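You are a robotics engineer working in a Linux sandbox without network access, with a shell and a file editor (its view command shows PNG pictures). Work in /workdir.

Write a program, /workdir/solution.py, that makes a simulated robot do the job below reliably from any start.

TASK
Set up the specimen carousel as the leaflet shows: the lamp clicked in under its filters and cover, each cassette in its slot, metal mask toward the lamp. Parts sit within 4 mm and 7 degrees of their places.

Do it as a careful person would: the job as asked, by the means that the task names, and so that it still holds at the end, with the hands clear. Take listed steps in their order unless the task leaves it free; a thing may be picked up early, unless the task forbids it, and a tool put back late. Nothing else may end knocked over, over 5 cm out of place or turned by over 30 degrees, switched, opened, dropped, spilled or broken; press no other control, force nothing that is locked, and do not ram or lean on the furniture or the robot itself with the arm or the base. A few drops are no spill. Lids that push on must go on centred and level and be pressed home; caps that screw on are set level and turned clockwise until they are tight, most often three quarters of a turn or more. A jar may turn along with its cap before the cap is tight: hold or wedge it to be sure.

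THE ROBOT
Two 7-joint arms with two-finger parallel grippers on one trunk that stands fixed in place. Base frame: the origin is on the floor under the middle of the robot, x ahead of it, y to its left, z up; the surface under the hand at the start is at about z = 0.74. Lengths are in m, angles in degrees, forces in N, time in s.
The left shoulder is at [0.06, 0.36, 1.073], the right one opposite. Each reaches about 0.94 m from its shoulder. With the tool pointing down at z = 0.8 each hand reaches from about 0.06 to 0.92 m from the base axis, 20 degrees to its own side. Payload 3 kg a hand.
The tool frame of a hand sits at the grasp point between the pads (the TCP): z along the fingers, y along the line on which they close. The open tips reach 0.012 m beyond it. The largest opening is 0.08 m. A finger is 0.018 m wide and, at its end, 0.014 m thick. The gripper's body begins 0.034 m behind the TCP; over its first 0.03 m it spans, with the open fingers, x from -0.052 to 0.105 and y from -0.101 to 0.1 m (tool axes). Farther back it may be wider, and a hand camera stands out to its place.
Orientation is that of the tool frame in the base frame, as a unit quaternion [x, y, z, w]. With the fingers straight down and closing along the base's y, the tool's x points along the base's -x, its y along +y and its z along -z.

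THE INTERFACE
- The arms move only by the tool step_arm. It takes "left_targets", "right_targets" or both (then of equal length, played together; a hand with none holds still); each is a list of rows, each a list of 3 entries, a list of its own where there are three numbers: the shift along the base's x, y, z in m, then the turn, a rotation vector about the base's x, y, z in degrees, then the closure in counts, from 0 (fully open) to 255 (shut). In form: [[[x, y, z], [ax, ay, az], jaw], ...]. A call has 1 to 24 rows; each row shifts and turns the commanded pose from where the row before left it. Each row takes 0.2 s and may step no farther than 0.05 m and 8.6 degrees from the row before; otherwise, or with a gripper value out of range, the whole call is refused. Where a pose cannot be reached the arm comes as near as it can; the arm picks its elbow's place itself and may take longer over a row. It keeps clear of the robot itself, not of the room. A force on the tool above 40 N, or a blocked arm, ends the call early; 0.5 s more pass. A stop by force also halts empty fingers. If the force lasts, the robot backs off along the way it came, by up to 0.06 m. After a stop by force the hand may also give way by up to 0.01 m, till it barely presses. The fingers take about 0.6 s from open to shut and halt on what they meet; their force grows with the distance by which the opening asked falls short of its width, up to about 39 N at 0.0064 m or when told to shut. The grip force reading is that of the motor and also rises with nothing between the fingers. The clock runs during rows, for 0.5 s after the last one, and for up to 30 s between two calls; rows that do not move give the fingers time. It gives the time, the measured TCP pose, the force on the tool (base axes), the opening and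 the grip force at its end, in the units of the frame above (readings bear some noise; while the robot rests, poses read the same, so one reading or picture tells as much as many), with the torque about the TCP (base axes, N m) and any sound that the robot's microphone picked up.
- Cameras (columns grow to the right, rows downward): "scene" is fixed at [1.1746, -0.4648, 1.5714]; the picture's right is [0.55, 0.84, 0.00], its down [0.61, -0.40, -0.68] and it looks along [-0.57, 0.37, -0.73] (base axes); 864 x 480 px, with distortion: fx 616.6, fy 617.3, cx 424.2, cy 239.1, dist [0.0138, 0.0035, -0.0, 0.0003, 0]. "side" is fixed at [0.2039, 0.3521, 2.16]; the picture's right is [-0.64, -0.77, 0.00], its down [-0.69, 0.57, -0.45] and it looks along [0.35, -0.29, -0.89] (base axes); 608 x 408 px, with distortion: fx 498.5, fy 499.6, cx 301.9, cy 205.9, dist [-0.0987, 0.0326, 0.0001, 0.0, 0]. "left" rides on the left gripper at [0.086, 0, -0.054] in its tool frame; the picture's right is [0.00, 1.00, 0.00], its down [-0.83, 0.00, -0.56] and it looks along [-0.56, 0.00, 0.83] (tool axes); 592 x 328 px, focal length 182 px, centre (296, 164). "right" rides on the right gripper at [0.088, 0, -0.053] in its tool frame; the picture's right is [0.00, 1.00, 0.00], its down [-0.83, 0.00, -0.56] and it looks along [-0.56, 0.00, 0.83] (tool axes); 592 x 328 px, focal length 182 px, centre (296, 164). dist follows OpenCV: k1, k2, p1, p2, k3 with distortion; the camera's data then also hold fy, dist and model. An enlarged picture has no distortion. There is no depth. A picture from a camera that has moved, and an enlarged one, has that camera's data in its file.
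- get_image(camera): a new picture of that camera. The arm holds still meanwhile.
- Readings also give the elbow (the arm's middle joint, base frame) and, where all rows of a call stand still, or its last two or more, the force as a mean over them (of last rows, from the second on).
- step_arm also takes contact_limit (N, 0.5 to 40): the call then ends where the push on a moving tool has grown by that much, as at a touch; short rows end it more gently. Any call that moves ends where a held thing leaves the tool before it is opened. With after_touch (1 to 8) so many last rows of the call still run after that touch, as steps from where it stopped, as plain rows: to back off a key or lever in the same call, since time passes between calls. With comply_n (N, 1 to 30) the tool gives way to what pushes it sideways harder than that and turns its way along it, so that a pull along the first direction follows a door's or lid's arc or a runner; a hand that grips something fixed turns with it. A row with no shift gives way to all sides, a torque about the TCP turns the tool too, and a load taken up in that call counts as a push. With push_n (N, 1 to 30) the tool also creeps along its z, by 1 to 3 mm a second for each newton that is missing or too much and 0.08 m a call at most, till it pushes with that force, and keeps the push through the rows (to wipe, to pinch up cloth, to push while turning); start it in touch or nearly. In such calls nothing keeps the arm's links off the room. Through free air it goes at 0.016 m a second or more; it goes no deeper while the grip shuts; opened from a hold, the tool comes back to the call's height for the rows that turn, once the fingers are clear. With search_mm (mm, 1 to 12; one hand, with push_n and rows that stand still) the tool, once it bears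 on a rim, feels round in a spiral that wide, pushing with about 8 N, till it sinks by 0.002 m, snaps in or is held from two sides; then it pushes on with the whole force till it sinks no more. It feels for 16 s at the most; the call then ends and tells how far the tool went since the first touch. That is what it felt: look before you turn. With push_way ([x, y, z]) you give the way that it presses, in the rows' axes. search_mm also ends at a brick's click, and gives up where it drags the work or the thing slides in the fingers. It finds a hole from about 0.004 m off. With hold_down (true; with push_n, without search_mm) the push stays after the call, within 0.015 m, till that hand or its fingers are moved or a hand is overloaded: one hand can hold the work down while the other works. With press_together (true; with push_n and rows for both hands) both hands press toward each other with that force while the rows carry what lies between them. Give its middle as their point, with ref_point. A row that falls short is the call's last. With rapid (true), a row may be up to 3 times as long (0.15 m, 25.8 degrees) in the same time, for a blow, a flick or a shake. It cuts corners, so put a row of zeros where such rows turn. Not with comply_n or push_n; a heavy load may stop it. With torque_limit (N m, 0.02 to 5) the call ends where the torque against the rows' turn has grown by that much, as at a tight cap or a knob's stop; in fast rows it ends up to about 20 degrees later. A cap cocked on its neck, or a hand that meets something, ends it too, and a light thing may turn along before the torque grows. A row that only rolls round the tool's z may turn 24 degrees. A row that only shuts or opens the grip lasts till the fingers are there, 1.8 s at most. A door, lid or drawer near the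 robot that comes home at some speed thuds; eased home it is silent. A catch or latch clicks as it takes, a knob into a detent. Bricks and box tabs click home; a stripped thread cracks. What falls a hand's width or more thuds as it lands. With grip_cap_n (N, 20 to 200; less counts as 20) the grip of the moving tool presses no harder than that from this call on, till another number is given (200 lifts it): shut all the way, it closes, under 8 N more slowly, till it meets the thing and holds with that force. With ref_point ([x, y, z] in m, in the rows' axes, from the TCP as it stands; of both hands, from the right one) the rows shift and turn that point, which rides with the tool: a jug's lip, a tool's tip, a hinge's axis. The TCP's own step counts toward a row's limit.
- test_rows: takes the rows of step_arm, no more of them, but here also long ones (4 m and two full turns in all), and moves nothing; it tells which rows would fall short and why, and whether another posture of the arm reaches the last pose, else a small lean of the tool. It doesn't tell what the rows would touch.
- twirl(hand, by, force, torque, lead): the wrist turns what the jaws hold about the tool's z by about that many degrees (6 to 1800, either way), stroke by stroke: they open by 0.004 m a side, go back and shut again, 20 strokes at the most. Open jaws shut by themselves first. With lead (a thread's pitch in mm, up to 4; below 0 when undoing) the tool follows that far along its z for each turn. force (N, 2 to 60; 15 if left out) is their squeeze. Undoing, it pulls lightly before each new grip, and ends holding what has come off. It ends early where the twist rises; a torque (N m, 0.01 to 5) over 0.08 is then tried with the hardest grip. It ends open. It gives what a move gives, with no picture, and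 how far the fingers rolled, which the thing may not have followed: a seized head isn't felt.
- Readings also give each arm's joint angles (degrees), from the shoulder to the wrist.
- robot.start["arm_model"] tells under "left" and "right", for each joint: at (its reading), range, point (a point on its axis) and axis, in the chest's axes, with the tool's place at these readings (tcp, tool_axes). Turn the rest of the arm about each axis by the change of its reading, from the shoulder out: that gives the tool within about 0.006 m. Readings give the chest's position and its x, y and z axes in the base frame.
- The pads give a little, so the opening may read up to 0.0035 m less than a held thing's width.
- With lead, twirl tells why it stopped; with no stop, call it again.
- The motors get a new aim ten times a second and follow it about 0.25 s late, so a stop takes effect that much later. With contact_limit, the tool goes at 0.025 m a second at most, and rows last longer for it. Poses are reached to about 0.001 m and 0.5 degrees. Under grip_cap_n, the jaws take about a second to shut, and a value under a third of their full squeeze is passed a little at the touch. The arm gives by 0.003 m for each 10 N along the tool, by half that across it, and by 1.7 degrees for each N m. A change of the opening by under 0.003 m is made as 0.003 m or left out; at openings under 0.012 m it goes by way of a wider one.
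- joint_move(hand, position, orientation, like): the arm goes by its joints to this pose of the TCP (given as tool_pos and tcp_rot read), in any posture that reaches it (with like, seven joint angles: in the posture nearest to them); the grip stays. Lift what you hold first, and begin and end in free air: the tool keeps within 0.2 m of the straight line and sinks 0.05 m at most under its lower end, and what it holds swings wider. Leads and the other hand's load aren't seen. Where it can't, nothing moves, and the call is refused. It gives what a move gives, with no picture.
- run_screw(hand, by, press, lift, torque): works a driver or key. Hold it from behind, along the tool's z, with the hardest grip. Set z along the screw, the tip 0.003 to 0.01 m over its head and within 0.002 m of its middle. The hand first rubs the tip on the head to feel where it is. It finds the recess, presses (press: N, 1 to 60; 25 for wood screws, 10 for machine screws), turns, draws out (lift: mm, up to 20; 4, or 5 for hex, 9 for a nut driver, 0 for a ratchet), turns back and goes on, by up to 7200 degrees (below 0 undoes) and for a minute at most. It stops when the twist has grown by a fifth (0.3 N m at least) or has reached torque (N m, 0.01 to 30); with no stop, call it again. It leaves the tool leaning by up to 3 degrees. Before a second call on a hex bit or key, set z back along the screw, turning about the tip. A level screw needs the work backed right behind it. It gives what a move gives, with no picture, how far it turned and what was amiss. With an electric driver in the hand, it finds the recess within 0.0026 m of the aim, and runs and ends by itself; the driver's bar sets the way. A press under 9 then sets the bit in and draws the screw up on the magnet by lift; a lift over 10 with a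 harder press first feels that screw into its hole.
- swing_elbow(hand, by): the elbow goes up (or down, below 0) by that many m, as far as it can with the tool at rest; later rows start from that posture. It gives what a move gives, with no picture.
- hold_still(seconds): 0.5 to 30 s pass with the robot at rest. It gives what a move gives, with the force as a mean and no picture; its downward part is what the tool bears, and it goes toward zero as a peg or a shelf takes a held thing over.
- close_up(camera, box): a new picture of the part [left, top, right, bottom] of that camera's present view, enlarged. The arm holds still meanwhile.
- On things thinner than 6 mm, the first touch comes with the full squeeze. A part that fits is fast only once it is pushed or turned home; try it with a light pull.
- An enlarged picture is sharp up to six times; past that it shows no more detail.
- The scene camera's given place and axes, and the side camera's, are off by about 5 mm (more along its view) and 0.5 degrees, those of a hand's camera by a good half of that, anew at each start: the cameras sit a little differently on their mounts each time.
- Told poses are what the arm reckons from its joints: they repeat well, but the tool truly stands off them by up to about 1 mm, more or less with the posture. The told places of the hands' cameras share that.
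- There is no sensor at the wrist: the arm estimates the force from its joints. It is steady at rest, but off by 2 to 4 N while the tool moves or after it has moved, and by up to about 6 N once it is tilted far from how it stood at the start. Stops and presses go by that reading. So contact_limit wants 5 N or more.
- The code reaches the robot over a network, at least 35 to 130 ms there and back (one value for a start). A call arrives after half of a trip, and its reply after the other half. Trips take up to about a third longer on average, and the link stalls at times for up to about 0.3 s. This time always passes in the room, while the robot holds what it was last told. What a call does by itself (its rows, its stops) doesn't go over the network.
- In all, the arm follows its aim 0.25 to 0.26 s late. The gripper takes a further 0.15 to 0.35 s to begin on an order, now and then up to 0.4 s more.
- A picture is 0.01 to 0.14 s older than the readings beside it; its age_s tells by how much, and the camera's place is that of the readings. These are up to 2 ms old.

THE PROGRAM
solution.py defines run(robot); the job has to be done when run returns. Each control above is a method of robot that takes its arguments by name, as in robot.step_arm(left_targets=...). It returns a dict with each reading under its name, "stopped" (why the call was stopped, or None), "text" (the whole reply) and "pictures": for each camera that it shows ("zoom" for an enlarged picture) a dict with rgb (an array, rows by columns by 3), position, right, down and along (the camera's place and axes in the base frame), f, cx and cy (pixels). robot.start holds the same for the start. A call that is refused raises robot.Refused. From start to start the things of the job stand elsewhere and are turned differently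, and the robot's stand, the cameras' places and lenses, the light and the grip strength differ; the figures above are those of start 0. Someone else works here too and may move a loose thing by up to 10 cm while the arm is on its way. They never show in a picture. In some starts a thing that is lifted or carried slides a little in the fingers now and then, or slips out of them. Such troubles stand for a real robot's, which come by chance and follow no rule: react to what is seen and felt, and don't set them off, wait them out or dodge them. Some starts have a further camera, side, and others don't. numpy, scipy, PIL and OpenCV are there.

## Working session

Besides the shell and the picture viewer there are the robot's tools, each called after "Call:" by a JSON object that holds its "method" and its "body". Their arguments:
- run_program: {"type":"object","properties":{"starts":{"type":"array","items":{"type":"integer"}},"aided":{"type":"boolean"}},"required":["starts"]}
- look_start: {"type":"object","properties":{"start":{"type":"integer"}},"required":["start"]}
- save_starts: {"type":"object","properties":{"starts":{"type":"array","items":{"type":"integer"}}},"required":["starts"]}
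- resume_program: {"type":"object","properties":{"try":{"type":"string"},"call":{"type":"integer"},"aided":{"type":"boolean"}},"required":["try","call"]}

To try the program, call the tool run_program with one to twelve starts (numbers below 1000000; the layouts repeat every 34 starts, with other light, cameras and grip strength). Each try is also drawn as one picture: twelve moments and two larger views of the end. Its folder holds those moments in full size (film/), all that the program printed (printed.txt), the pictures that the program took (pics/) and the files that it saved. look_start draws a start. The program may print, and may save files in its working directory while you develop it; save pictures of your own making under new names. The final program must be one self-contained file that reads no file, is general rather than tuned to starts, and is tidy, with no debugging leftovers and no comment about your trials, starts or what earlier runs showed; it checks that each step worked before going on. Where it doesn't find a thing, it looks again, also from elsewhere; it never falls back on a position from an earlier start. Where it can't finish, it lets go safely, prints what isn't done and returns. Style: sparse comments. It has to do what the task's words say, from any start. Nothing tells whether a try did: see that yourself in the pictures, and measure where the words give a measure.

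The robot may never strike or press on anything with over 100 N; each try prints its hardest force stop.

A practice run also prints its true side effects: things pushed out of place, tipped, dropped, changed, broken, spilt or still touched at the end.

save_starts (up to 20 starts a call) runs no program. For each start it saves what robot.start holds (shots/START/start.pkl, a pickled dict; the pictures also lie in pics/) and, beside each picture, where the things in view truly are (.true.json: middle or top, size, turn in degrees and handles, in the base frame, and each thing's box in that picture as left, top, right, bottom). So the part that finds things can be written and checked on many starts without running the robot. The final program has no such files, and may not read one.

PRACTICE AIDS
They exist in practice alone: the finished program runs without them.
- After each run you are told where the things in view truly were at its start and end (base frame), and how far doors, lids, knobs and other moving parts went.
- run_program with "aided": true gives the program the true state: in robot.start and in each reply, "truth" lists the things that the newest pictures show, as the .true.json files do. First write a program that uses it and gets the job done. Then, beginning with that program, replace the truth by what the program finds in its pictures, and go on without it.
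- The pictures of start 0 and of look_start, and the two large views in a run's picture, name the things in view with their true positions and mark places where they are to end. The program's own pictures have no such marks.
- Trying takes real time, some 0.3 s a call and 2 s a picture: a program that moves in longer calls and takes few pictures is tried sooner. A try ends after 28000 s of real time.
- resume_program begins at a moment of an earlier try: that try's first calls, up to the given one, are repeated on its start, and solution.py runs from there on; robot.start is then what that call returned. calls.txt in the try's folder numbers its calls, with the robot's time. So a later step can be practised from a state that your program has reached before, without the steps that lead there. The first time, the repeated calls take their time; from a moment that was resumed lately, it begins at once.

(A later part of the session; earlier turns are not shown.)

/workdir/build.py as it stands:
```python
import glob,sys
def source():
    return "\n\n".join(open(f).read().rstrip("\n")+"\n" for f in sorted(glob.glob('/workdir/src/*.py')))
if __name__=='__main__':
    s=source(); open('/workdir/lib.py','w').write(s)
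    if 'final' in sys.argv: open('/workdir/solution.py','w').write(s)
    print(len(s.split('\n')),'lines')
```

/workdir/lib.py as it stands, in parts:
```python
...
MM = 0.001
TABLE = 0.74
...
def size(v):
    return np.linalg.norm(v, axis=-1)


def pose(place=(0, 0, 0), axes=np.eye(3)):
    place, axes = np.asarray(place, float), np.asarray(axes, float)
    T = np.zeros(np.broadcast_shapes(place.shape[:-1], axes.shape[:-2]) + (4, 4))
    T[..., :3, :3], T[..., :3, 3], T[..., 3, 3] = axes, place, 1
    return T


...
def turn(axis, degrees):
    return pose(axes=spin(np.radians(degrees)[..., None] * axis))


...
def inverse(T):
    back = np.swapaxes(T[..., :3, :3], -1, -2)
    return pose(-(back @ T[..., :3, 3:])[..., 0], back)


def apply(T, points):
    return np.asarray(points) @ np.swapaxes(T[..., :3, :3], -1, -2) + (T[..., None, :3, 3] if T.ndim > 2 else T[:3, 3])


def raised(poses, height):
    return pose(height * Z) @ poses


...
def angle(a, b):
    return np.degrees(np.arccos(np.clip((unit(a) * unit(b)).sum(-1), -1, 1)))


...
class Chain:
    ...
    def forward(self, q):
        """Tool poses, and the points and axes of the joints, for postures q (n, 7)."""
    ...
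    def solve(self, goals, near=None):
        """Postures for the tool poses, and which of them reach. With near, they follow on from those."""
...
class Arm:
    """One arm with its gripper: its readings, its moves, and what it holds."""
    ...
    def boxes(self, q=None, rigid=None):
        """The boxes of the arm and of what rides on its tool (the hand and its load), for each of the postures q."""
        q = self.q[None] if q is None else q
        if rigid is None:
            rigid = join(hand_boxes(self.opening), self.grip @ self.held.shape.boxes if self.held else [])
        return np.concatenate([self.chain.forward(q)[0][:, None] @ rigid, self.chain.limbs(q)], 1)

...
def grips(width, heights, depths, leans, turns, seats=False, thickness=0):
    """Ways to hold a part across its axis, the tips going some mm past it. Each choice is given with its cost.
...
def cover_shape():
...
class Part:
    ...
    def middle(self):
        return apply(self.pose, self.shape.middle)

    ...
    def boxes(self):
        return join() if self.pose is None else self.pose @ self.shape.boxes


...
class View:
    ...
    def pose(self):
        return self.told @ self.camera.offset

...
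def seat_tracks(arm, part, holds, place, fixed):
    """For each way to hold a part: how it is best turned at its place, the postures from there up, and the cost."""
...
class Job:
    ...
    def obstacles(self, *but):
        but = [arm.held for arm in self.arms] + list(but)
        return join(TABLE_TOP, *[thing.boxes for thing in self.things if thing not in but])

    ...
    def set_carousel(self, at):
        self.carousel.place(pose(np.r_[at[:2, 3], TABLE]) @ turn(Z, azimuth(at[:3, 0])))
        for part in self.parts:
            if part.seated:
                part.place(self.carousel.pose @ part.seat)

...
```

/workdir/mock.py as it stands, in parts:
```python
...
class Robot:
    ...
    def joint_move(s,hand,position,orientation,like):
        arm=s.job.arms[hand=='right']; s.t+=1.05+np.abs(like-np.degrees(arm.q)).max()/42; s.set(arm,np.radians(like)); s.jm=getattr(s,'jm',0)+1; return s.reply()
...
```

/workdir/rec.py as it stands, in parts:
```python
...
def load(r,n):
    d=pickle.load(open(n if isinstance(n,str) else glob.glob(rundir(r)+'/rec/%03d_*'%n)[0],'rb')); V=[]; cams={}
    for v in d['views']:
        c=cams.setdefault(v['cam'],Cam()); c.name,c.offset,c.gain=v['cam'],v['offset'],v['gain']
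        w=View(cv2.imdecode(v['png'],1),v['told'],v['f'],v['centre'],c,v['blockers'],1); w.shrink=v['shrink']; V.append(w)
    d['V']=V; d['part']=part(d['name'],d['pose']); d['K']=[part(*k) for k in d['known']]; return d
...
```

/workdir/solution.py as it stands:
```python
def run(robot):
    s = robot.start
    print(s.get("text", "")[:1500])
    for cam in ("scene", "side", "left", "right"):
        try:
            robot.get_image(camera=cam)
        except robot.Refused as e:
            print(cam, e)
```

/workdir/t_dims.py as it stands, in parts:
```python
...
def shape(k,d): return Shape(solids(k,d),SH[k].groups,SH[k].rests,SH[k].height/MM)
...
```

```bash
cd /workdir && cat src/f_plan.py
```

```text
# ---------------------------------------------------------------- planning

BACK = 0.08
ROOMS = {6 * MM: 0, 3.5 * MM: 0.6, 1.8 * MM: 1.8}
FINGERTIPS = np.array(list(itertools.product(np.linspace(-9, 9, 7), np.linspace(-14, 14, 9), (6, 12)))) * MM
HANDOVER, NUDGE, AWKWARD, DETOUR = 1.5, 1, 4, 7
GRID = np.stack(np.meshgrid(np.arange(0.25, 1, 0.01), np.arange(-0.65, 0.655, 0.01), TABLE, indexing="ij"), -1)[:, :, 0]


def backed(tools, distance=BACK):
    return tools @ pose(-distance * Z)


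def follow(arm, stages, rigid, fixed, needed):
    """The postures through stages of tool poses, and each track's cost: infinite if out of reach or blocked."""
    postures, cost = [None], np.zeros(len(stages[0]))
    for tools in stages:
        q, reached = arm.chain.solve(tools, postures[-1])
        free = clearance(arm.boxes(q, rigid), fixed) > needed
        cost = np.maximum(cost, np.where(reached & free, arm.chain.strain(q), np.inf))
        postures.append(q)
    return np.stack(postures[1:], 1), cost


def travel(arm, q):
    return 0.25 * np.abs(q - arm.q).max(-1)


def crowding(tools, others, width):
    """The cost of two hands on one part, for each pair of a tool pose and one of the others."""
    hand = hand_boxes(width + 12 * MM)
    room = np.array([np.minimum(clearance(tools[:, None] @ hand, other @ PALM),
                                3 * clearance(tools[:, None] @ hand, other @ fingers(width)))
                     for other in others]).reshape(len(others), len(tools)).T
    return np.where(room > 12 * MM, 2 * (1 - room / 0.03), np.inf)


def approachable(part, fixed, cloth):
    """The grips by which a hand gets at a part where it lies, with their costs and the room beside each finger."""
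    found = part.shape.grips
    tilt = angle((part.pose @ found["tool"])[:, :3, 2], -Z)
    found, tilt = found[tilt < 48], tilt[tilt < 48]
    tools = part.pose @ found["tool"]

    def room_for(poses, boxes):
        return clearance(poses[:, None] @ boxes, fixed, 5 * MM) / MM

    hand = hand_boxes(found["width"].max(initial=0) + 8 * MM)
    way = np.minimum.reduce([room_for(tools, PALM)] + [room_for(poses, hand) for poses in (
        backed(tools, 0.03), backed(tools), raised(tools, 0.03), raised(tools, 0.07))])
    costs = np.full((len(ROOMS), len(found)), np.inf)
    for width, (k, (room, cost)) in itertools.product(np.unique(found["width"]), enumerate(ROOMS.items())):
        some = (found["width"] == width) & (way > 0) & (costs.min(0) > cost + 0.3)
        swept = fingers(width + 2 * room, room)
        tight = room_for(tools[some], swept)
        loose = np.minimum(way[some], room_for(backed(tools[some], 3 * MM), swept))
        costs[k, some] = np.where((tight > -2.5) & (loose > -1.5),
                                  cost + np.maximum(0, 0.5 - tight) + 3 * (1 - loose / 5) ** 2, np.inf)
    found["cost"] += costs.min(0) + (tilt / 40) ** 2
    for missed in part.misses:
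        found["cost"] += 3 * np.exp(-size((tools - missed)[:, :3, 3] / 0.012) ** 2)
    found["cost"] += (5 - clearance(tools[:, None] @ hand, cloth, 5 * MM) / MM) / 4
    free = np.isfinite(found["cost"])
    return found[free], np.array(list(ROOMS))[costs.argmin(0)][free]


def way_out(arm, fixed):
    """The shift that brings a part that was just taken hold of out from under things, so that it can be lifted."""
    part = arm.held
    ways = heading(azimuth(part.pose[:3, 2]) + np.arange(0, 360, 45))
    slides = np.concatenate([0 * ways[:1]] + [ways * d * MM for d in (12, 24, 36, 50)])
    rises, slides = np.repeat([3, 8, 14, 20], len(slides))[:, None] * MM * Z, np.tile(slides, (4, 1))
    path = np.stack([rises + share * slides for share in (0, 0.33, 0.67, 1)]
                    + [rises + slides + up * MM * Z for up in (4, 9, 15, 22, 30, 40)], 1)
    load = join(part.boxes, arm.tool @ hand_boxes(arm.opening))
    room = clearance(pose(path.reshape(-1, 1, 3)) @ load, fixed, MM).reshape(len(path), -1) / MM
    best = (np.maximum(0, 0.5 - room).sum(1) + 60 * size(slides) + 100 * size(rises)).argmin()
    return rises[best], slides[best]


def relief(boxes, origin):
    """The heights of the things that stand on the table, on a millimetre grid."""
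    heights = np.full((400, 400), TABLE, np.float32)
    for corners in sorted(apply(boxes, CUBE), key=lambda corners: corners[:, 2].max()):
        if corners[:, 2].min() < TABLE + 0.022:
            outline_ = cv2.convexHull(np.int32((corners[:, :2] - origin) / MM + 0.5))
            cv2.fillConvexPoly(heights, outline_, corners[:, 2].max())
    return heights.T


def nudges(part, fixed):
    """Pushes on a lying cassette: the kind, the point, the way, the length, and the poses that it should go through."""
    up, centred, origin = np.sign(part.pose[2, 0]), pose(-part.shape.middle), part.middle[:2] - 0.2
    heights, step, gyration = relief(fixed, origin), 3 * MM, 0.036 ** 2
    underside = np.array([(-3.5 * up, y, z) for z in range(1, 112, 2) for y in np.linspace(-18, 18, 15)
                          if abs(y) < (15.5 if z < 19 else 13 if z > 98 else 19)]) * MM
    slopes = join(turn(Y, np.arange(-12, 13, 4))[:, None] @ turn(X, np.arange(-36, 37, 6))
                  @ pose(axes=aligned(X, up * Z)) @ centred)

    def sunk(poses):
        points = apply(poses, underside)
        u, v = np.moveaxis(np.int32((points[..., :2] - origin) / MM + 0.5), -1, 0)
        return heights[u, v] - points[..., 2]

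    def at_rest(at):
        trials = pose(apply(at, part.shape.middle)) @ turn(Z, azimuth(at[:3, 2])) @ slopes
        depths = sunk(trials).max(1)
        return raised(trials[depths.argmin()], depths.min())

    def jam(at):
        return np.clip(sunk(at) - MM, 0, 4 * MM).sum()

    for k, (point, way) in enumerate(part.shape.push_points):
        point, way = np.multiply(point, (up, 1, 1)) * MM, heading(azimuth(part.pose[:3, :3] @ way))
        lays, level = [at_rest(part.pose)], part.pose
        while len(lays) <= 25:
            middle = apply(level, part.shape.middle)
            lever = (apply(level, point) - middle) * (1, 1, 0)
            shift = step * (gyration * way + lever * (lever @ way)) / (gyration + lever @ lever)
            move = pose(middle + shift, spin(np.cross(lever, shift) / gyration)) @ pose(-middle)
            level = move @ level
            if jam(level) > 1.2 * jam(part.pose) + 0.04 or sunk(move @ lays[-1]).max() > 3 * MM:
                break  # climbing over the rack would drag it along
            lays.append(at_rest(level))
            if len(lays) % 5 == 1:
                touched = np.r_[apply(part.pose, point)[:2], apply(join(*lays), point[None])[..., 2].min()]
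                yield k, touched, way, (len(lays) - 1) * step, join(*lays)


def leaning(towards, by):
    """The tool's axes when it points down, or leans by these angles to any side."""
    leans = join(pose(), turn(heading(np.arange(0, 360, 45)).repeat(len(by), 0), np.tile(by, 8)))
    return join(leans[:, None] @ turn(Z, towards + np.arange(0, 360, 90)) @ FROM_ABOVE)


def pushing_track(arm, part, point, way, length, fixed, cloth):
    """How shut fingers best make a push: the cost, the tool's poses at its start and end, and the posture above."""
    axes = leaning(azimuth(way), (10, 20, 30))
    overlaps, axes = np.repeat([10, 7, 4.5, 2.5], len(axes))[:, None], np.tile(axes, (4, 1, 1))
    skin = apply(axes, FINGERTIPS)
    lowest = skin[..., 2].min(1, keepdims=True)
    weights = (np.exp(skin @ way / MM) * (skin[..., 2] < lowest + (overlaps - 1) * MM))[..., None]
    nose = np.c_[((skin * weights).sum(1) / weights.sum(1))[:, :2], lowest + overlaps * MM]
    starts = pose(point - 5 * MM * way - nose) @ axes
    stroke = (length + 5 * MM) * way
    room = clearance(starts[:, None] @ hand_boxes(0), part.boxes, 3 * MM) + MM
    for share, up in itertools.product((0, 1, 0.5, 0.25, 0.75), (0, 0.04)):
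        moved = (pose(share * stroke + up * Z) @ starts[room > 0])[:, None] @ hand_boxes(0)
        room[room > 0] = np.minimum(room[room > 0], clearance(moved, fixed, 3 * MM))
    cost = 6 / overlaps[:, 0] + np.where(room > 0, 1 - room / (3 * MM), np.inf)
    cost += (angle(starts[:, :3, 2], -Z) / 30) ** 2 + 4 * (clearance(starts[:, None] @ fingers(0), cloth) < 0)
    some = np.argsort(cost + 100 * arm.chain.beyond(starts))[:100]
    tools = pose(np.linspace(0, 1, 4)[:, None, None] * stroke) @ starts[some]
    postures, strain = follow(arm, [tools[-1], tools[0], raised(tools[0], 0.06)], join(), fixed, 5 * MM)
    cost = cost[some] + strain + travel(arm, postures[:, -1])
    return cost.min(), tools[:, cost.argmin()], postures[cost.argmin(), -1]


def covers(other, part):
    """Whether the other thing would be lifted along with the part."""
    lifted = raised(part.pose, np.array([[4], [8], [14], [22], [35], [50]]) * MM)[:, None] @ part.shape.boxes
    return clearance(lifted, other.boxes).min() < -2.5 * MM and other.middle[2] > part.middle[2] - 8 * MM


def seat_tracks(arm, part, holds, place, fixed):
    """For each way to hold a part: how it is best turned at its place, the postures from there up, and the cost."""
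    turns = part.shape.turns
    tools = join(place @ turns @ holds[:, None])
    heights = np.arange(0.045, 0.2, 0.005)
    clear = clearance(raised(place, heights[:, None])[:, None] @ part.shape.boxes, fixed) > 0.022
    width = part.shape.grips["width"][0]
    postures, cost = follow(arm, [tools, raised(tools, heights[clear.argmax()])], hand_boxes(width + 9 * MM), fixed, MM)
    if not part.shape.is_round:
        cost += 3 * (tools[:, :3, 0] @ place[:3, 0] > 0)
    cost = (cost + 0.3 * travel(arm, postures[:, -1])).reshape(len(holds), len(turns))
    best = cost.argmin(1)
    return turns[best], postures[np.arange(len(holds)) * len(turns) + best], cost.min(1)


def meeting(giver, takes, fixed):
    """Where the other hand can take a held part by one of these grips: the grip and both arms' postures; or None."""
    taker, held = giver.other, inverse(giver.grip)
    costs = takes["cost"] + crowding(held[None], takes["tool"], giver.width)[0]
    x, y, z, swing, tilt = np.array(list(itertools.product(
        (0.36, 0.42, 0.48), (-0.12, 0, 0.12), (0.88, 0.93, 1, 1.07), range(-60, 61, 30), (-25, 0, 25)))).T
    odd = (np.abs(x - 0.42) + np.abs(y)) * 4 + (z - 0.88) * 8 + (swing / 60) ** 2 + (tilt / 35) ** 2
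    spots = pose(np.c_[x, y, z]) @ turn(Z, swing - 90 * giver.side) @ turn(Y, tilt)
    load = join(hand_boxes(giver.width), giver.grip @ giver.held.shape.boxes)
    for k in [k for k in np.argsort(costs)[:6] if np.isfinite(costs[k])]:
        take = takes["tool"][k]
        up = 0.01 * held[:3, 0] - held[:3, 2] - take[:3, 2]
        between = pose((held + take)[:3, 3] / 2, aligned(up, held[:3, 2] - take[:3, 2]))
        for some in np.split(np.argsort(odd), [100]):
            at = spots[some] @ inverse(between)
            gives, cost = follow(giver, [at @ held, backed(at @ held)], load, fixed, 0.02)
            gets, more = follow(taker, [at @ take, backed(at @ take)], hand_boxes(FULL_OPENING), fixed, 0.02)
            cost += more + odd[some] + travel(giver, gives[:, 0]) + travel(taker, gets[:, 1])
            for n in np.argsort(cost)[:8]:
                limbs = [arm.chain.limbs(q[n, :1]) for arm, q in ((giver, gives), (taker, gets))]
                if np.isfinite(cost[n]) and clearance(limbs[0], limbs[1][0])[0] > 0.01:
                    return takes[k], gives[n], gets[n]
    return None


def stripping_track(arm, low, end, stray, fixed):
    """How the other hand gets at what hangs from an end of a held part: this tool's pose, straying only so far from
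    over the given one, its pull from there, the other tool's pose, and the posture before that; or None."""
    helper, towards = arm.other, azimuth(low[:3, 3] - arm.other.chain.points[1])
    swing, slope, roll, drop = np.array(list(itertools.product(
        range(-30, 31, 10), (-15, 0, 15, 30), (0, 180), (0.035, 0.05, 0.065)))).T
    axes = turn(Z, towards + swing) @ turn(Y, slope - 90) @ FROM_ABOVE @ turn(Z, roll) @ pose(0.012 * Z)
    pull = 0.12 * unit((low @ arm.grip)[:3, :3] @ (arm.held.shape.middle - end) + 0.02 * Z)
    for nearer, up in itertools.product(np.arange(0, stray + MM, 0.04), (0.06, 0.1, 0.14, 0.17)):
        hang = pose(up * Z - nearer * heading(towards)) @ low
        q, reached = arm.chain.solve(pose(np.outer((0, 0.5, 1), pull)) @ hang, arm.q)
        tools = pose(apply(hang @ arm.grip, end) - drop[:, None] * Z) @ axes
        postures, cost = follow(helper, [tools, backed(tools, 0.1)], hand_boxes(FULL_OPENING),
                                join(fixed, arm.boxes(q)), 6 * MM)
        cost += 50 * drop + (np.abs(slope) + np.abs(swing)) / 30 + travel(helper, postures[:, -1])
        for k in np.argsort(cost)[:3 * reached.all()]:
            if np.isfinite(cost[k]) and helper.route(postures[k, -1], join(fixed, arm.boxes(q[:1]))) is not None:
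                return hang, pull, tools[k], postures[k, -1]
    return None


def resting_track(arm, spots, fixed):
    """Where a held part can be put down: the tool's pose there and the postures from there up; or None."""
    shape = arm.held.shape
    tools = join(turn(Z, np.arange(0, 360, 30))[:, None] @ shape.laid @ inverse(arm.grip))
    tools = tools[angle(tools[:, :3, 2], -Z) < 50]
    hand = hand_boxes(arm.width + 9 * MM)
    for some in np.array_split(spots, len(spots) // 6 + 1):
        at = join(pose(some)[:, None] @ tools)
        if not len(at):
            break
        at = raised(at, np.maximum(0, TABLE - apply(at, apply(hand[:6], CUBE).reshape(-1, 3))[..., 2].min(1))[:, None])
        postures, cost = follow(arm, [raised(at, 4 * MM), raised(at, BACK)], hand, fixed, 3 * MM)
        cost += travel(arm, postures[:, -1])
        if np.isfinite(cost.min()):
            return at[cost.argmin()], postures[cost.argmin()]
    return None


def table_colours(views):
    """For each point of the grid: the shares of teal and of grey, or NaN where no view shows it."""
    points = GRID.reshape(-1, 3)
    found, seen = np.zeros((2, len(points))), np.zeros(len(points))
    for view in views:
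        pixels = view.project(points)
        shown = view.holds(pixels) & (angle(view.eye - points, Z) < 55)
        u, v = np.int32(pixels[shown] * view.shrink).T
        shown[shown] = ~view.cover(view.blockers)[v, u]
        found += MATCH[[[PAINT["teal"]], [PAINT["metal"]]], colour_codes(view.colours(pixels[None]))] * shown
        seen += shown
    return (found / np.where(seen, seen, np.nan)).reshape(2, *GRID.shape[:2])


def cloth_boxes(teal):
    strips = []
    for row, covered in zip(GRID / MM, cv2.morphologyEx(np.uint8(teal > 0.4), cv2.MORPH_OPEN, np.ones((5, 5)))):
        for first, after in np.flatnonzero(np.diff(np.r_[0, covered, 0])).reshape(-1, 2):
            strips.append(pose(row[0] * (MM, 0, MM)) @ box(5, (row[first, 1] - 5, row[after - 1, 1] + 5), (14, 40)))
    return join(*strips)
```

```bash
cd /workdir && python3 build.py >/dev/null && cat > v/p93.py <<'EOF'
import sys; sys.path.insert(0,'/workdir')
import pickle, numpy as np
from lib import *
s=pickle.load(open('shots/25/start.pkl','rb'))
class R: start=s
a=Arm(R,'right')
q0=np.radians([33.6, 8.7, 2.6, 107.6, 24.4, 39.0, -33.5]); q1=np.radians([41.5, 56.7, 1.1, 41.7, -3.6, 80.3, -151.7])
T0=a.chain.forward(q0[None])[0][0]; T1=a.chain.forward(q1[None])[0][0]
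print(T0[:3,3],T1[:3,3])
m0=apply(inverse(T0),np.array([0.612,0.094,1.088])); m1=apply(inverse(T1),np.array([0.645,0.158,0.945]))
print(m0*1000,m1*1000)
for t in np.linspace(0,1.1,23):
    T=a.chain.forward((q0+t*(q1-q0))[None])[0][0]
    foot=apply(T,m0*(1+0.056/size(m0)))
    print(round(t,2),T[:3,3].round(3),foot.round(3),round(size(foot[:2]-[.611,.12]),3), angle(T[:3,2],-Z).round())
print(np.degrees(a.chain.low),np.degrees(a.chain.high))
print((cover_shape().boxes[:, :3,3]*1000).round(), (np.linalg.norm(cover_shape().boxes[:,:3,:3],axis=1)*1000).round())
EOF
python3 v/p93.py
```

```text
[0.59324798 0.06120647 1.13077082] [0.65627106 0.1646414  0.99848224]
[-10.7970769   -2.11226006  55.99427198] [-14.79465446   2.0396552   52.9948446 ]
0.0 [0.593 0.061 1.131] [0.63  0.126 1.046] 0.02 31.0
0.05 [0.599 0.072 1.128] [0.632 0.137 1.042] 0.027 30.0
0.1 [0.604 0.082 1.124] [0.633 0.147 1.037] 0.035 29.0
0.15 [0.609 0.091 1.12 ] [0.634 0.156 1.031] 0.043 27.0
0.2 [0.614 0.1   1.116] [0.634 0.164 1.025] 0.05 26.0
0.25 [0.618 0.108 1.111] [0.635 0.171 1.019] 0.057 24.0
0.3 [0.623 0.116 1.105] [0.635 0.177 1.011] 0.062 23.0
0.35 [0.627 0.123 1.099] [0.635 0.182 1.004] 0.067 21.0
0.4 [0.631 0.129 1.093] [0.635 0.186 0.995] 0.07 20.0
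0.45 [0.634 0.135 1.086] [0.635 0.189 0.987] 0.073 18.0
0.5 [0.638 0.141 1.08 ] [0.636 0.191 0.978] 0.075 17.0
0.55 [0.641 0.146 1.072] [0.636 0.191 0.969] 0.076 15.0
0.6 [0.644 0.15  1.065] [0.636 0.191 0.96 ] 0.076 13.0
0.65 [0.646 0.154 1.057] [0.636 0.19  0.95 ] 0.075 12.0
0.7 [0.649 0.157 1.049] [0.637 0.188 0.941] 0.073 10.0
0.75 [0.651 0.16  1.041] [0.637 0.186 0.932] 0.071 8.0
0.8 [0.653 0.162 1.032] [0.638 0.182 0.922] 0.068 7.0
0.85 [0.654 0.163 1.024] [0.638 0.178 0.913] 0.064 5.0
0.9 [0.655 0.164 1.016] [0.639 0.173 0.904] 0.06 4.0
0.95 [0.656 0.165 1.007] [0.639 0.167 0.895] 0.055 3.0
1.0 [0.656 0.165 0.998] [0.64  0.161 0.887] 0.05 3.0
1.05 [0.656 0.164 0.99 ] [0.64  0.155 0.878] 0.045 4.0
1.1 [0.656 0.163 0.982] [0.641 0.148 0.871] 0.041 6.0
[-158.  -93. -158.   38. -158.  -27. -203.] [158.  93. 158. 168. 158. 173. 113.]
[[ 0.  0.  5.]
 [ 0.  0.  5.]
 [ 0.  0.  5.]
 [ 0.  0.  5.]
 [ 0.  0. 10.]
 [ 0.  0. 10.]
 [ 0.  0. 10.]
 [ 0.  0. 10.]
 [ 0.  0. 20.]
 [ 0.  0. 20.]
 [ 0.  0. 20.]
 [ 0.  0. 20.]] [[20.  8.  5.]
 [20.  8.  5.]
 [20.  8.  5.]
 [20.  8.  5.]
 [25. 10.  1.]
 [25. 10.  1.]
 [25. 10.  1.]
 [25. 10.  1.]
 [10.  4.  8.]
 [10.  4.  8.]
 [10.  4.  8.]
 [10.  4.  8.]]
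```

```bash
cd /workdir && cat > v/p93.py <<'EOF'
import sys; sys.path.insert(0,'/workdir')
import pickle, numpy as np
from lib import *
np.set_printoptions(suppress=True,linewidth=150)
s=pickle.load(open('shots/25/start.pkl','rb'))
class R:
    start=s
    Refused=Exception
j=Job(R); a=j.arms[1]
j.set_carousel(pose((0.611,0.12,TABLE))@turn(Z,-85-90))
for p in j.tower+j.cassettes[:3]:
    p.seated=True
j.set_carousel(j.carousel.pose)
o=[p for p in j.cassettes if 'orange' in p.name][0]
print(apply(j.carousel.pose@o.seat,o.shape.middle), [ (p.name,p.middle.round(3)) for p in j.cassettes[:3]])
a.q=np.radians([33.6, 8.7, 2.6, 107.6, 24.4, 39.0, -33.5]); a.tool=a.chain.forward(a.q[None])[0][0]
g=o.shape.grips[o.shape.grips['seats']]
t,post,c=seat_tracks(a,o,g['tool'],j.carousel.pose@o.seat,j.obstacles())
for k in range(len(g)):
    if np.isfinite(c[k]):
        print(k,(apply(inverse(g['tool'][k]),o.shape.middle)*1000).round(),round(c[k],2),np.degrees(post[k,-1]).round(1),a.chain.forward(post[k,-1:])[0][0][:3,3].round(3))
EOF
python3 v/p93.py
```

```text
[0.66474012 0.17374012 0.83      ] [('green cassette', array([0.631, 0.047, 0.83 ])), ('red cassette', array([0.579, 0.051, 0.83 ])), ('black cassette', array([0.542, 0.088, 0.83 ]))]
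4 [ 9.  0. 57.] 3.06 [41.3 52.8  0.1 60.4  0.6 57.6 -4. ] [0.665 0.174 0.933]
5 [-9. -0. 57.] 0.2 [  41.3   52.8    0.1   60.5    0.6   57.6 -184. ] [0.665 0.174 0.933]
8 [17.  0. 55.] 3.05 [41.1 46.1  0.2 75.8  1.7 38.9 -4.9] [0.664 0.173 0.933]
9 [-17.  -0.  55.] 0.2 [  41.1   46.1    0.2   75.9    1.7   38.9 -184.9] [0.664 0.173 0.933]
```

```bash
cd /workdir && cat > solution.py <<'EOF'
import sys; sys.path.insert(0,'/workdir')
import pickle, numpy as np
from lib import *
def run(robot):
    s=pickle.load(open('/workdir/shots/25/start.pkl','rb'))
    class R: start=s
    a=Arm(R,'right')
    q=np.radians([41.3,52.8,0.1,60.5,0.6,57.6,-184.])
    goal=a.chain.forward(q[None])[0][0]
    r=robot.joint_move(hand='right',position=goal[:3,3].tolist(),orientation=Rotation.from_matrix(goal[:3,:3]).as_quat().tolist(),like=np.degrees(q).tolist())
    print([l for l in r['text'].split('\n') if not l.startswith(('left','chest'))])
    for cam in ("side", "right"):
        robot.get_image(camera=cam)
EOF
```

```text
(no output)
```

Call:
{"method": "resume_program", "body": {"try": "034_start93", "call": 559}}

```text
start 93: the program ran to its end; ended at 679 s after 3 calls; force stops 1, the hardest at 40 N; side effects: lc orange is still touched; picture: runs/037_start93/film.png
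truly, at the start (base frame, m): specimen carousel middle [0.609, 0.12, 0.769], turned -85.0 degrees; panel cassette middle [0.647, -0.148, 0.766], turned -54.0 degrees; swatch cassette middle [0.612, -0.124, 0.758], turned -70.0 degrees; swatch cassette middle [0.719, -0.124, 0.759], turned 96.0 degrees; swatch cassette middle [0.805, -0.092, 0.751], turned 77.0 degrees; swatch cassette middle [0.578, -0.218, 0.751], turned 178.0 degrees; swatch cassette middle [0.78, -0.034, 0.752], turned 90.0 degrees; swatch cassette middle [0.499, -0.149, 0.755], turned 132.0 degrees; swatch cassette middle [0.674, -0.201, 0.801], turned -34.0 degrees; swatch cassette middle [0.486, -0.248, 0.753], turned -98.0 degrees; narrow filter middle [0.752, 0.277, 0.792], turned -86.0 degrees; wide filter middle [0.578, 0.351, 0.801], turned -58.0 degrees; lamp cover middle [0.731, 0.37, 0.759], turned -113.0 degrees; xenon lamp middle [0.673, 0.407, 0.791], turned -90.0 degrees; parts tray middle [0.642, 0.352, 0.749], turned -90.0 degrees; parts tray middle [0.635, -0.16, 0.75], turned -90.0 degrees
truly, at the end (base frame, m): specimen carousel middle [0.609, 0.12, 0.769], turned -85.0 degrees; panel cassette middle [0.445, -0.033, 0.745], turned -6.0 degrees; swatch cassette middle [0.579, 0.051, 0.83], turned 155.0 degrees; swatch cassette middle [0.632, 0.045, 0.83], turned -165.0 degrees; swatch cassette middle [0.805, -0.093, 0.751], turned 77.0 degrees; swatch cassette middle [0.421, 0.239, 0.746], turned -180.0 degrees; swatch cassette middle [0.634, 0.155, 0.944], turned -71.0 degrees; swatch cassette middle [0.4, -0.135, 0.746], turned 124.0 degrees; swatch cassette middle [0.393, 0.129, 0.745], turned 75.0 degrees; swatch cassette middle [0.486, -0.248, 0.753], turned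 -98.0 degrees; narrow filter middle [0.611, 0.12, 0.829], turned -113.0 degrees; wide filter middle [0.611, 0.12, 0.831], turned -75.0 degrees; lamp cover middle [0.611, 0.119, 0.893], turned -149.0 degrees; parts tray middle [0.642, 0.352, 0.749], turned -90.0 degrees; leaflet middle [0.896, 0.393, 0.873], turned -91.0 degrees; parts tray middle [0.635, -0.16, 0.75], turned -90.0 degrees
['time: 679.0', 'right_tool_pos: [0.6616, 0.1663, 0.9924]', 'right_tcp_rot: [0.986, 0.165, 0.034, 0.005]', 'right_ft_force: [-1.1, 1.6, 1.2]', 'right_moment: [0.11, 0.0, 0.04]', 'right_opening: 0.0255', 'right_grasp_force: 33.1', 'right_joint angles: [41.3, 56.0, 1.2, 44.3, -3.7, 76.8, -156.4]', 'right_elbow: [0.29, -0.156, 1.182]', 'stops so far: 1, the hardest at 40 N', 'stopped (right hand): the force on the tool passed its limit at 40 N (the readings are from after the stop); the commanded pose is now the measured one']
```

```bash
cd /workdir && cat > v/p93b.py <<'EOF'
import sys; sys.path.insert(0,'/workdir')
import pickle, numpy as np
from lib import *
np.set_printoptions(suppress=True,linewidth=150)
s=pickle.load(open('shots/25/start.pkl','rb'))
class R: start=s
a=Arm(R,'right')
q0=np.radians([33.6, 8.7, 2.6, 107.6, 24.4, 39.0, -33.5]); q1=np.radians([41.3,52.8,0.1,60.5,0.6,57.6,-184.])
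m0=np.array([-10.8,0,56])*MM
for t in np.linspace(0.5,1,11):
    T=a.chain.forward((q0+t*(q1-q0))[None])[0][0]
    foot=apply(T,m0*(1+0.056/size(m0)))
    print(round(t,2),T[:3,3].round(3),foot.round(3),round(size(foot[:2]-[.611,.12]),3), angle(T[:3,2],-Z).round(),T[:3,2].round(2))
T=a.chain.forward(np.radians([[41.3, 56.0, 1.2, 44.3, -3.7, 76.8, -156.4]]))[0][0]; print(T[:3,3],T[:3,2])
print(s['arm_model']['right']['range'], s['arm_model']['right']['at'])
EOF
python3 v/p93b.py
```

```text
0.5 [0.641 0.132 1.046] [0.639 0.18  0.944] 0.066 20.0 [ 0.13  0.32 -0.94]
0.55 [0.645 0.137 1.036] [0.64  0.182 0.932] 0.068 19.0 [ 0.12  0.3  -0.95]
0.6 [0.648 0.142 1.025] [0.642 0.182 0.92 ] 0.069 18.0 [ 0.12  0.28 -0.95]
0.65 [0.651 0.148 1.014] [0.643 0.182 0.907] 0.07 17.0 [ 0.11  0.26 -0.96]
0.7 [0.654 0.152 1.003] [0.645 0.182 0.894] 0.07 16.0 [ 0.11  0.24 -0.96]
0.75 [0.656 0.157 0.992] [0.647 0.181 0.881] 0.071 14.0 [ 0.11  0.22 -0.97]
0.8 [0.659 0.161 0.98 ] [0.65  0.179 0.869] 0.071 13.0 [ 0.11  0.2  -0.97]
0.85 [0.66  0.165 0.968] [0.653 0.178 0.856] 0.071 12.0 [ 0.11  0.18 -0.98]
0.9 [0.662 0.168 0.956] [0.656 0.176 0.844] 0.071 11.0 [ 0.11  0.16 -0.98]
0.95 [0.663 0.171 0.944] [0.659 0.174 0.831] 0.072 10.0 [ 0.11  0.13 -0.98]
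1.0 [0.664 0.174 0.932] [0.662 0.172 0.819] 0.073 9.0 [ 0.11  0.11 -0.99]
[0.66097058 0.16691049 0.99192436] [ 0.06849605  0.00019807 -0.99765137]
[[-164.0, 164.0], [-99.0, 99.0], [-164.0, 164.0], [6.0, 174.0], [-164.0, 164.0], [-33.0, 179.0], [-209.0, 119.0]] [8.95, 11.72, 4.66, 103.25, -1.04, 65.06, 13.96]
```

View /workdir/runs/037_start93/film.png

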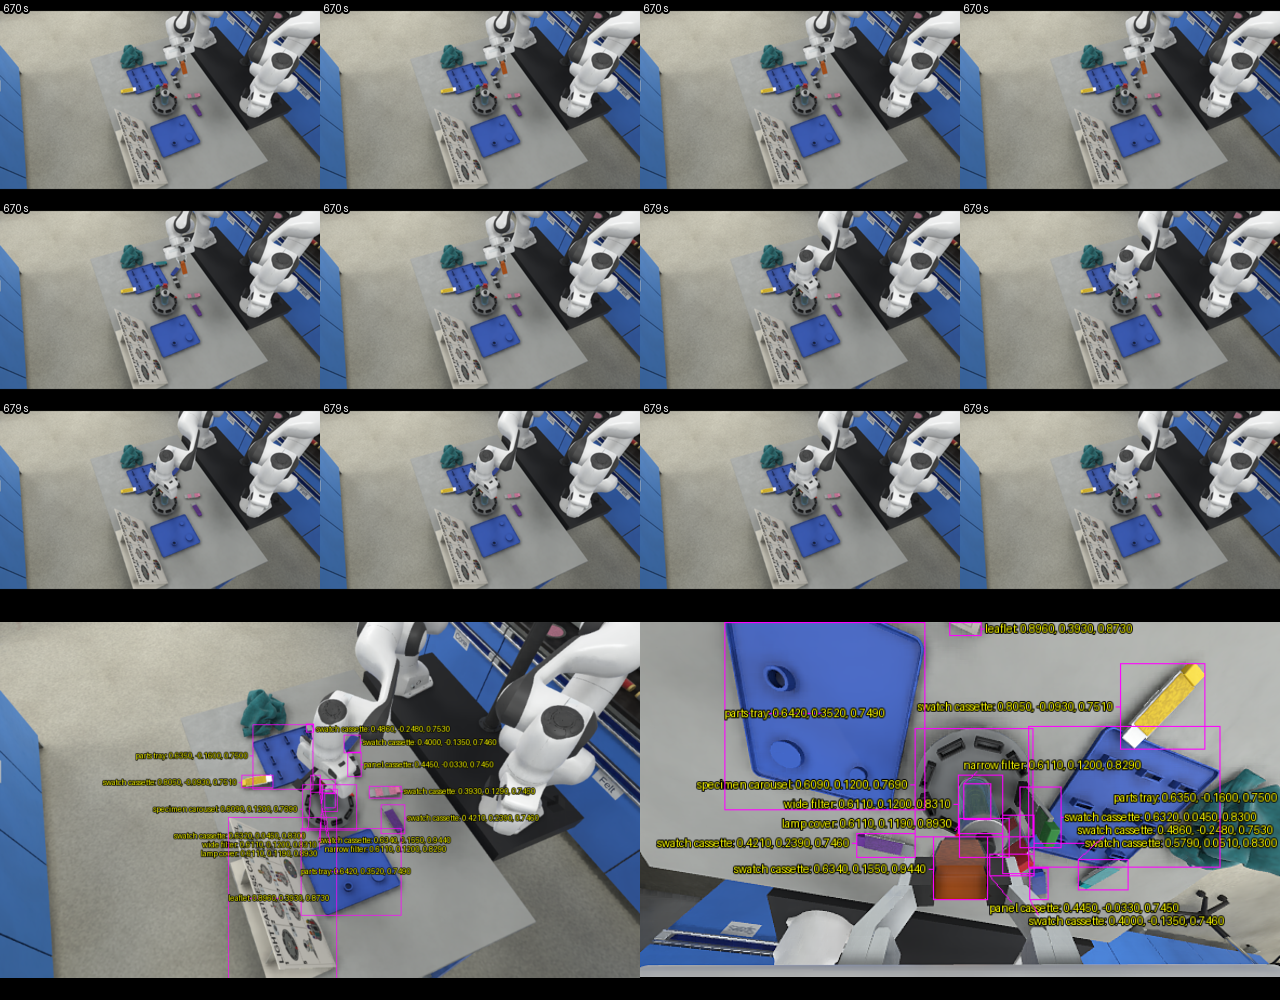

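```bash
cd /workdir && cat > solution.py <<'EOF'
import sys; sys.path.insert(0,'/workdir')
import pickle, numpy as np
from lib import *
def run(robot):
    s=pickle.load(open('/workdir/shots/25/start.pkl','rb'))
    class R: start=s
    a=Arm(R,'right')
    last=[robot.start['time']]
    def go(q,tag):
        q=np.radians(q)
        goal=a.chain.forward(q[None])[0][0]
        try:
            r=robot.joint_move(hand='right',position=goal[:3,3].tolist(),orientation=Rotation.from_matrix(goal[:3,:3]).as_quat().tolist(),like=np.degrees(q).tolist())
        except robot.Refused as e:
            print(tag,'refused',e); return
        print(tag,round(r['time']-last[0],1),'want',np.degrees(q).round().tolist(),'got',r['right_joint angles'],r['right_tool_pos'],r['stopped'], [l for l in r['text'].split('\n') if ':' not in l or not l.startswith(('left','chest','right','time','stop'))])
        last[0]=r['time']
    q0=np.array([33.6, 8.7, 2.6, 107.6, 24.4, 39.0, -33.5]); q1=np.array([41.3,52.8,0.1,60.5,0.6,57.6,-184.])
    T=a.chain.forward(np.radians(q1)[None])[0]
    qh=np.degrees(a.chain.solve(raised(T,0.1),np.radians(q1))[0][0])
    go(qh,'high'); go(q0,'back')
    for t in (0.5,0.75,1): go(q0+t*(q1-q0),t)
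    go(qh,'high'); go(q0,'back')
    go(q0+0.7*(q1-q0),'0.7');go(q0,'back')
    go(q0+0.85*(q1-q0),'0.85')
EOF
```

```text
(no output)
```

Call:
{"method": "resume_program", "body": {"try": "034_start93", "call": 559}}

```text
start 93: the program ran to its end; ended at 691 s after 10 calls; force stops 0; side effects: lc orange is still touched; picture: runs/038_start93/film.png
truly, at the start (base frame, m): specimen carousel middle [0.609, 0.12, 0.769], turned -85.0 degrees; panel cassette middle [0.647, -0.148, 0.766], turned -54.0 degrees; swatch cassette middle [0.612, -0.124, 0.758], turned -70.0 degrees; swatch cassette middle [0.719, -0.124, 0.759], turned 96.0 degrees; swatch cassette middle [0.805, -0.092, 0.751], turned 77.0 degrees; swatch cassette middle [0.578, -0.218, 0.751], turned 178.0 degrees; swatch cassette middle [0.78, -0.034, 0.752], turned 90.0 degrees; swatch cassette middle [0.499, -0.149, 0.755], turned 132.0 degrees; swatch cassette middle [0.674, -0.201, 0.801], turned -34.0 degrees; swatch cassette middle [0.486, -0.248, 0.753], turned -98.0 degrees; narrow filter middle [0.752, 0.277, 0.792], turned -86.0 degrees; wide filter middle [0.578, 0.351, 0.801], turned -58.0 degrees; lamp cover middle [0.731, 0.37, 0.759], turned -113.0 degrees; xenon lamp middle [0.673, 0.407, 0.791], turned -90.0 degrees; parts tray middle [0.642, 0.352, 0.749], turned -90.0 degrees; parts tray middle [0.635, -0.16, 0.75], turned -90.0 degrees
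truly, at the end (base frame, m): specimen carousel middle [0.609, 0.12, 0.769], turned -85.0 degrees; panel cassette middle [0.445, -0.033, 0.745], turned -6.0 degrees; swatch cassette middle [0.579, 0.051, 0.83], turned 155.0 degrees; swatch cassette middle [0.632, 0.045, 0.83], turned -165.0 degrees; swatch cassette middle [0.805, -0.093, 0.751], turned 77.0 degrees; swatch cassette middle [0.421, 0.239, 0.746], turned -180.0 degrees; swatch cassette middle [0.656, 0.171, 0.912], turned -69.0 degrees; swatch cassette middle [0.4, -0.135, 0.746], turned 124.0 degrees; swatch cassette middle [0.393, 0.129, 0.745], turned 75.0 degrees; swatch cassette middle [0.486, -0.248, 0.753], turned -98.0 degrees; narrow filter middle [0.611, 0.12, 0.829], turned -113.0 degrees; wide filter middle [0.611, 0.12, 0.831], turned -77.0 degrees; lamp cover middle [0.611, 0.121, 0.893], turned -154.0 degrees; parts tray middle [0.642, 0.352, 0.749], turned -90.0 degrees; leaflet middle [0.896, 0.393, 0.873], turned -91.0 degrees; parts tray middle [0.635, -0.16, 0.75], turned -90.0 degrees
high refused it found no way there; nothing moved
back 0.8 want [34.0, 9.0, 3.0, 108.0, 24.0, 39.0, -34.0] got [33.7, 8.8, 2.6, 107.5, 24.3, 39.0, -33.3] [0.5937, 0.0617, 1.1304] None []
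0.5 2.5 want [37.0, 31.0, 1.0, 84.0, 12.0, 48.0, -109.0] got [38.4, 30.8, 0.2, 83.9, 13.5, 48.3, -109.1] [0.6416, 0.1321, 1.0462] None []
0.75 1.6 want [39.0, 42.0, 1.0, 72.0, 7.0, 53.0, -146.0] got [37.5, 41.8, 3.4, 72.2, 4.3, 52.9, -145.2] [0.657, 0.1566, 0.9922] None []
1 1.7 want [41.0, 53.0, 0.0, 60.0, 1.0, 58.0, -184.0] got [39.9, 52.9, 2.5, 60.3, -1.8, 57.7, -182.8] [0.6641, 0.1745, 0.9318] None []
high 1.0 want [41.0, 50.0, 0.0, 51.0, 1.0, 70.0, -184.0] got [39.5, 49.8, 3.7, 51.3, -2.5, 69.9, -182.5] [0.664, 0.1745, 1.0312] None []
back refused it found no way there; nothing moved
0.7 1.8 want [39.0, 40.0, 1.0, 75.0, 8.0, 52.0, -139.0] got [39.2, 39.4, 0.5, 74.8, 8.2, 51.9, -139.2] [0.6539, 0.1522, 1.0033] None []
back 3.3 want [34.0, 9.0, 3.0, 108.0, 24.0, 39.0, -34.0] got [34.1, 8.8, 2.1, 107.5, 24.3, 39.1, -33.8] [0.5934, 0.0615, 1.1308] None []
0.85 3.7 want [40.0, 46.0, 0.0, 68.0, 4.0, 55.0, -161.0] got [38.5, 46.0, 3.0, 67.8, 2.2, 54.5, -160.5] [0.6603, 0.1645, 0.9687] None []
```

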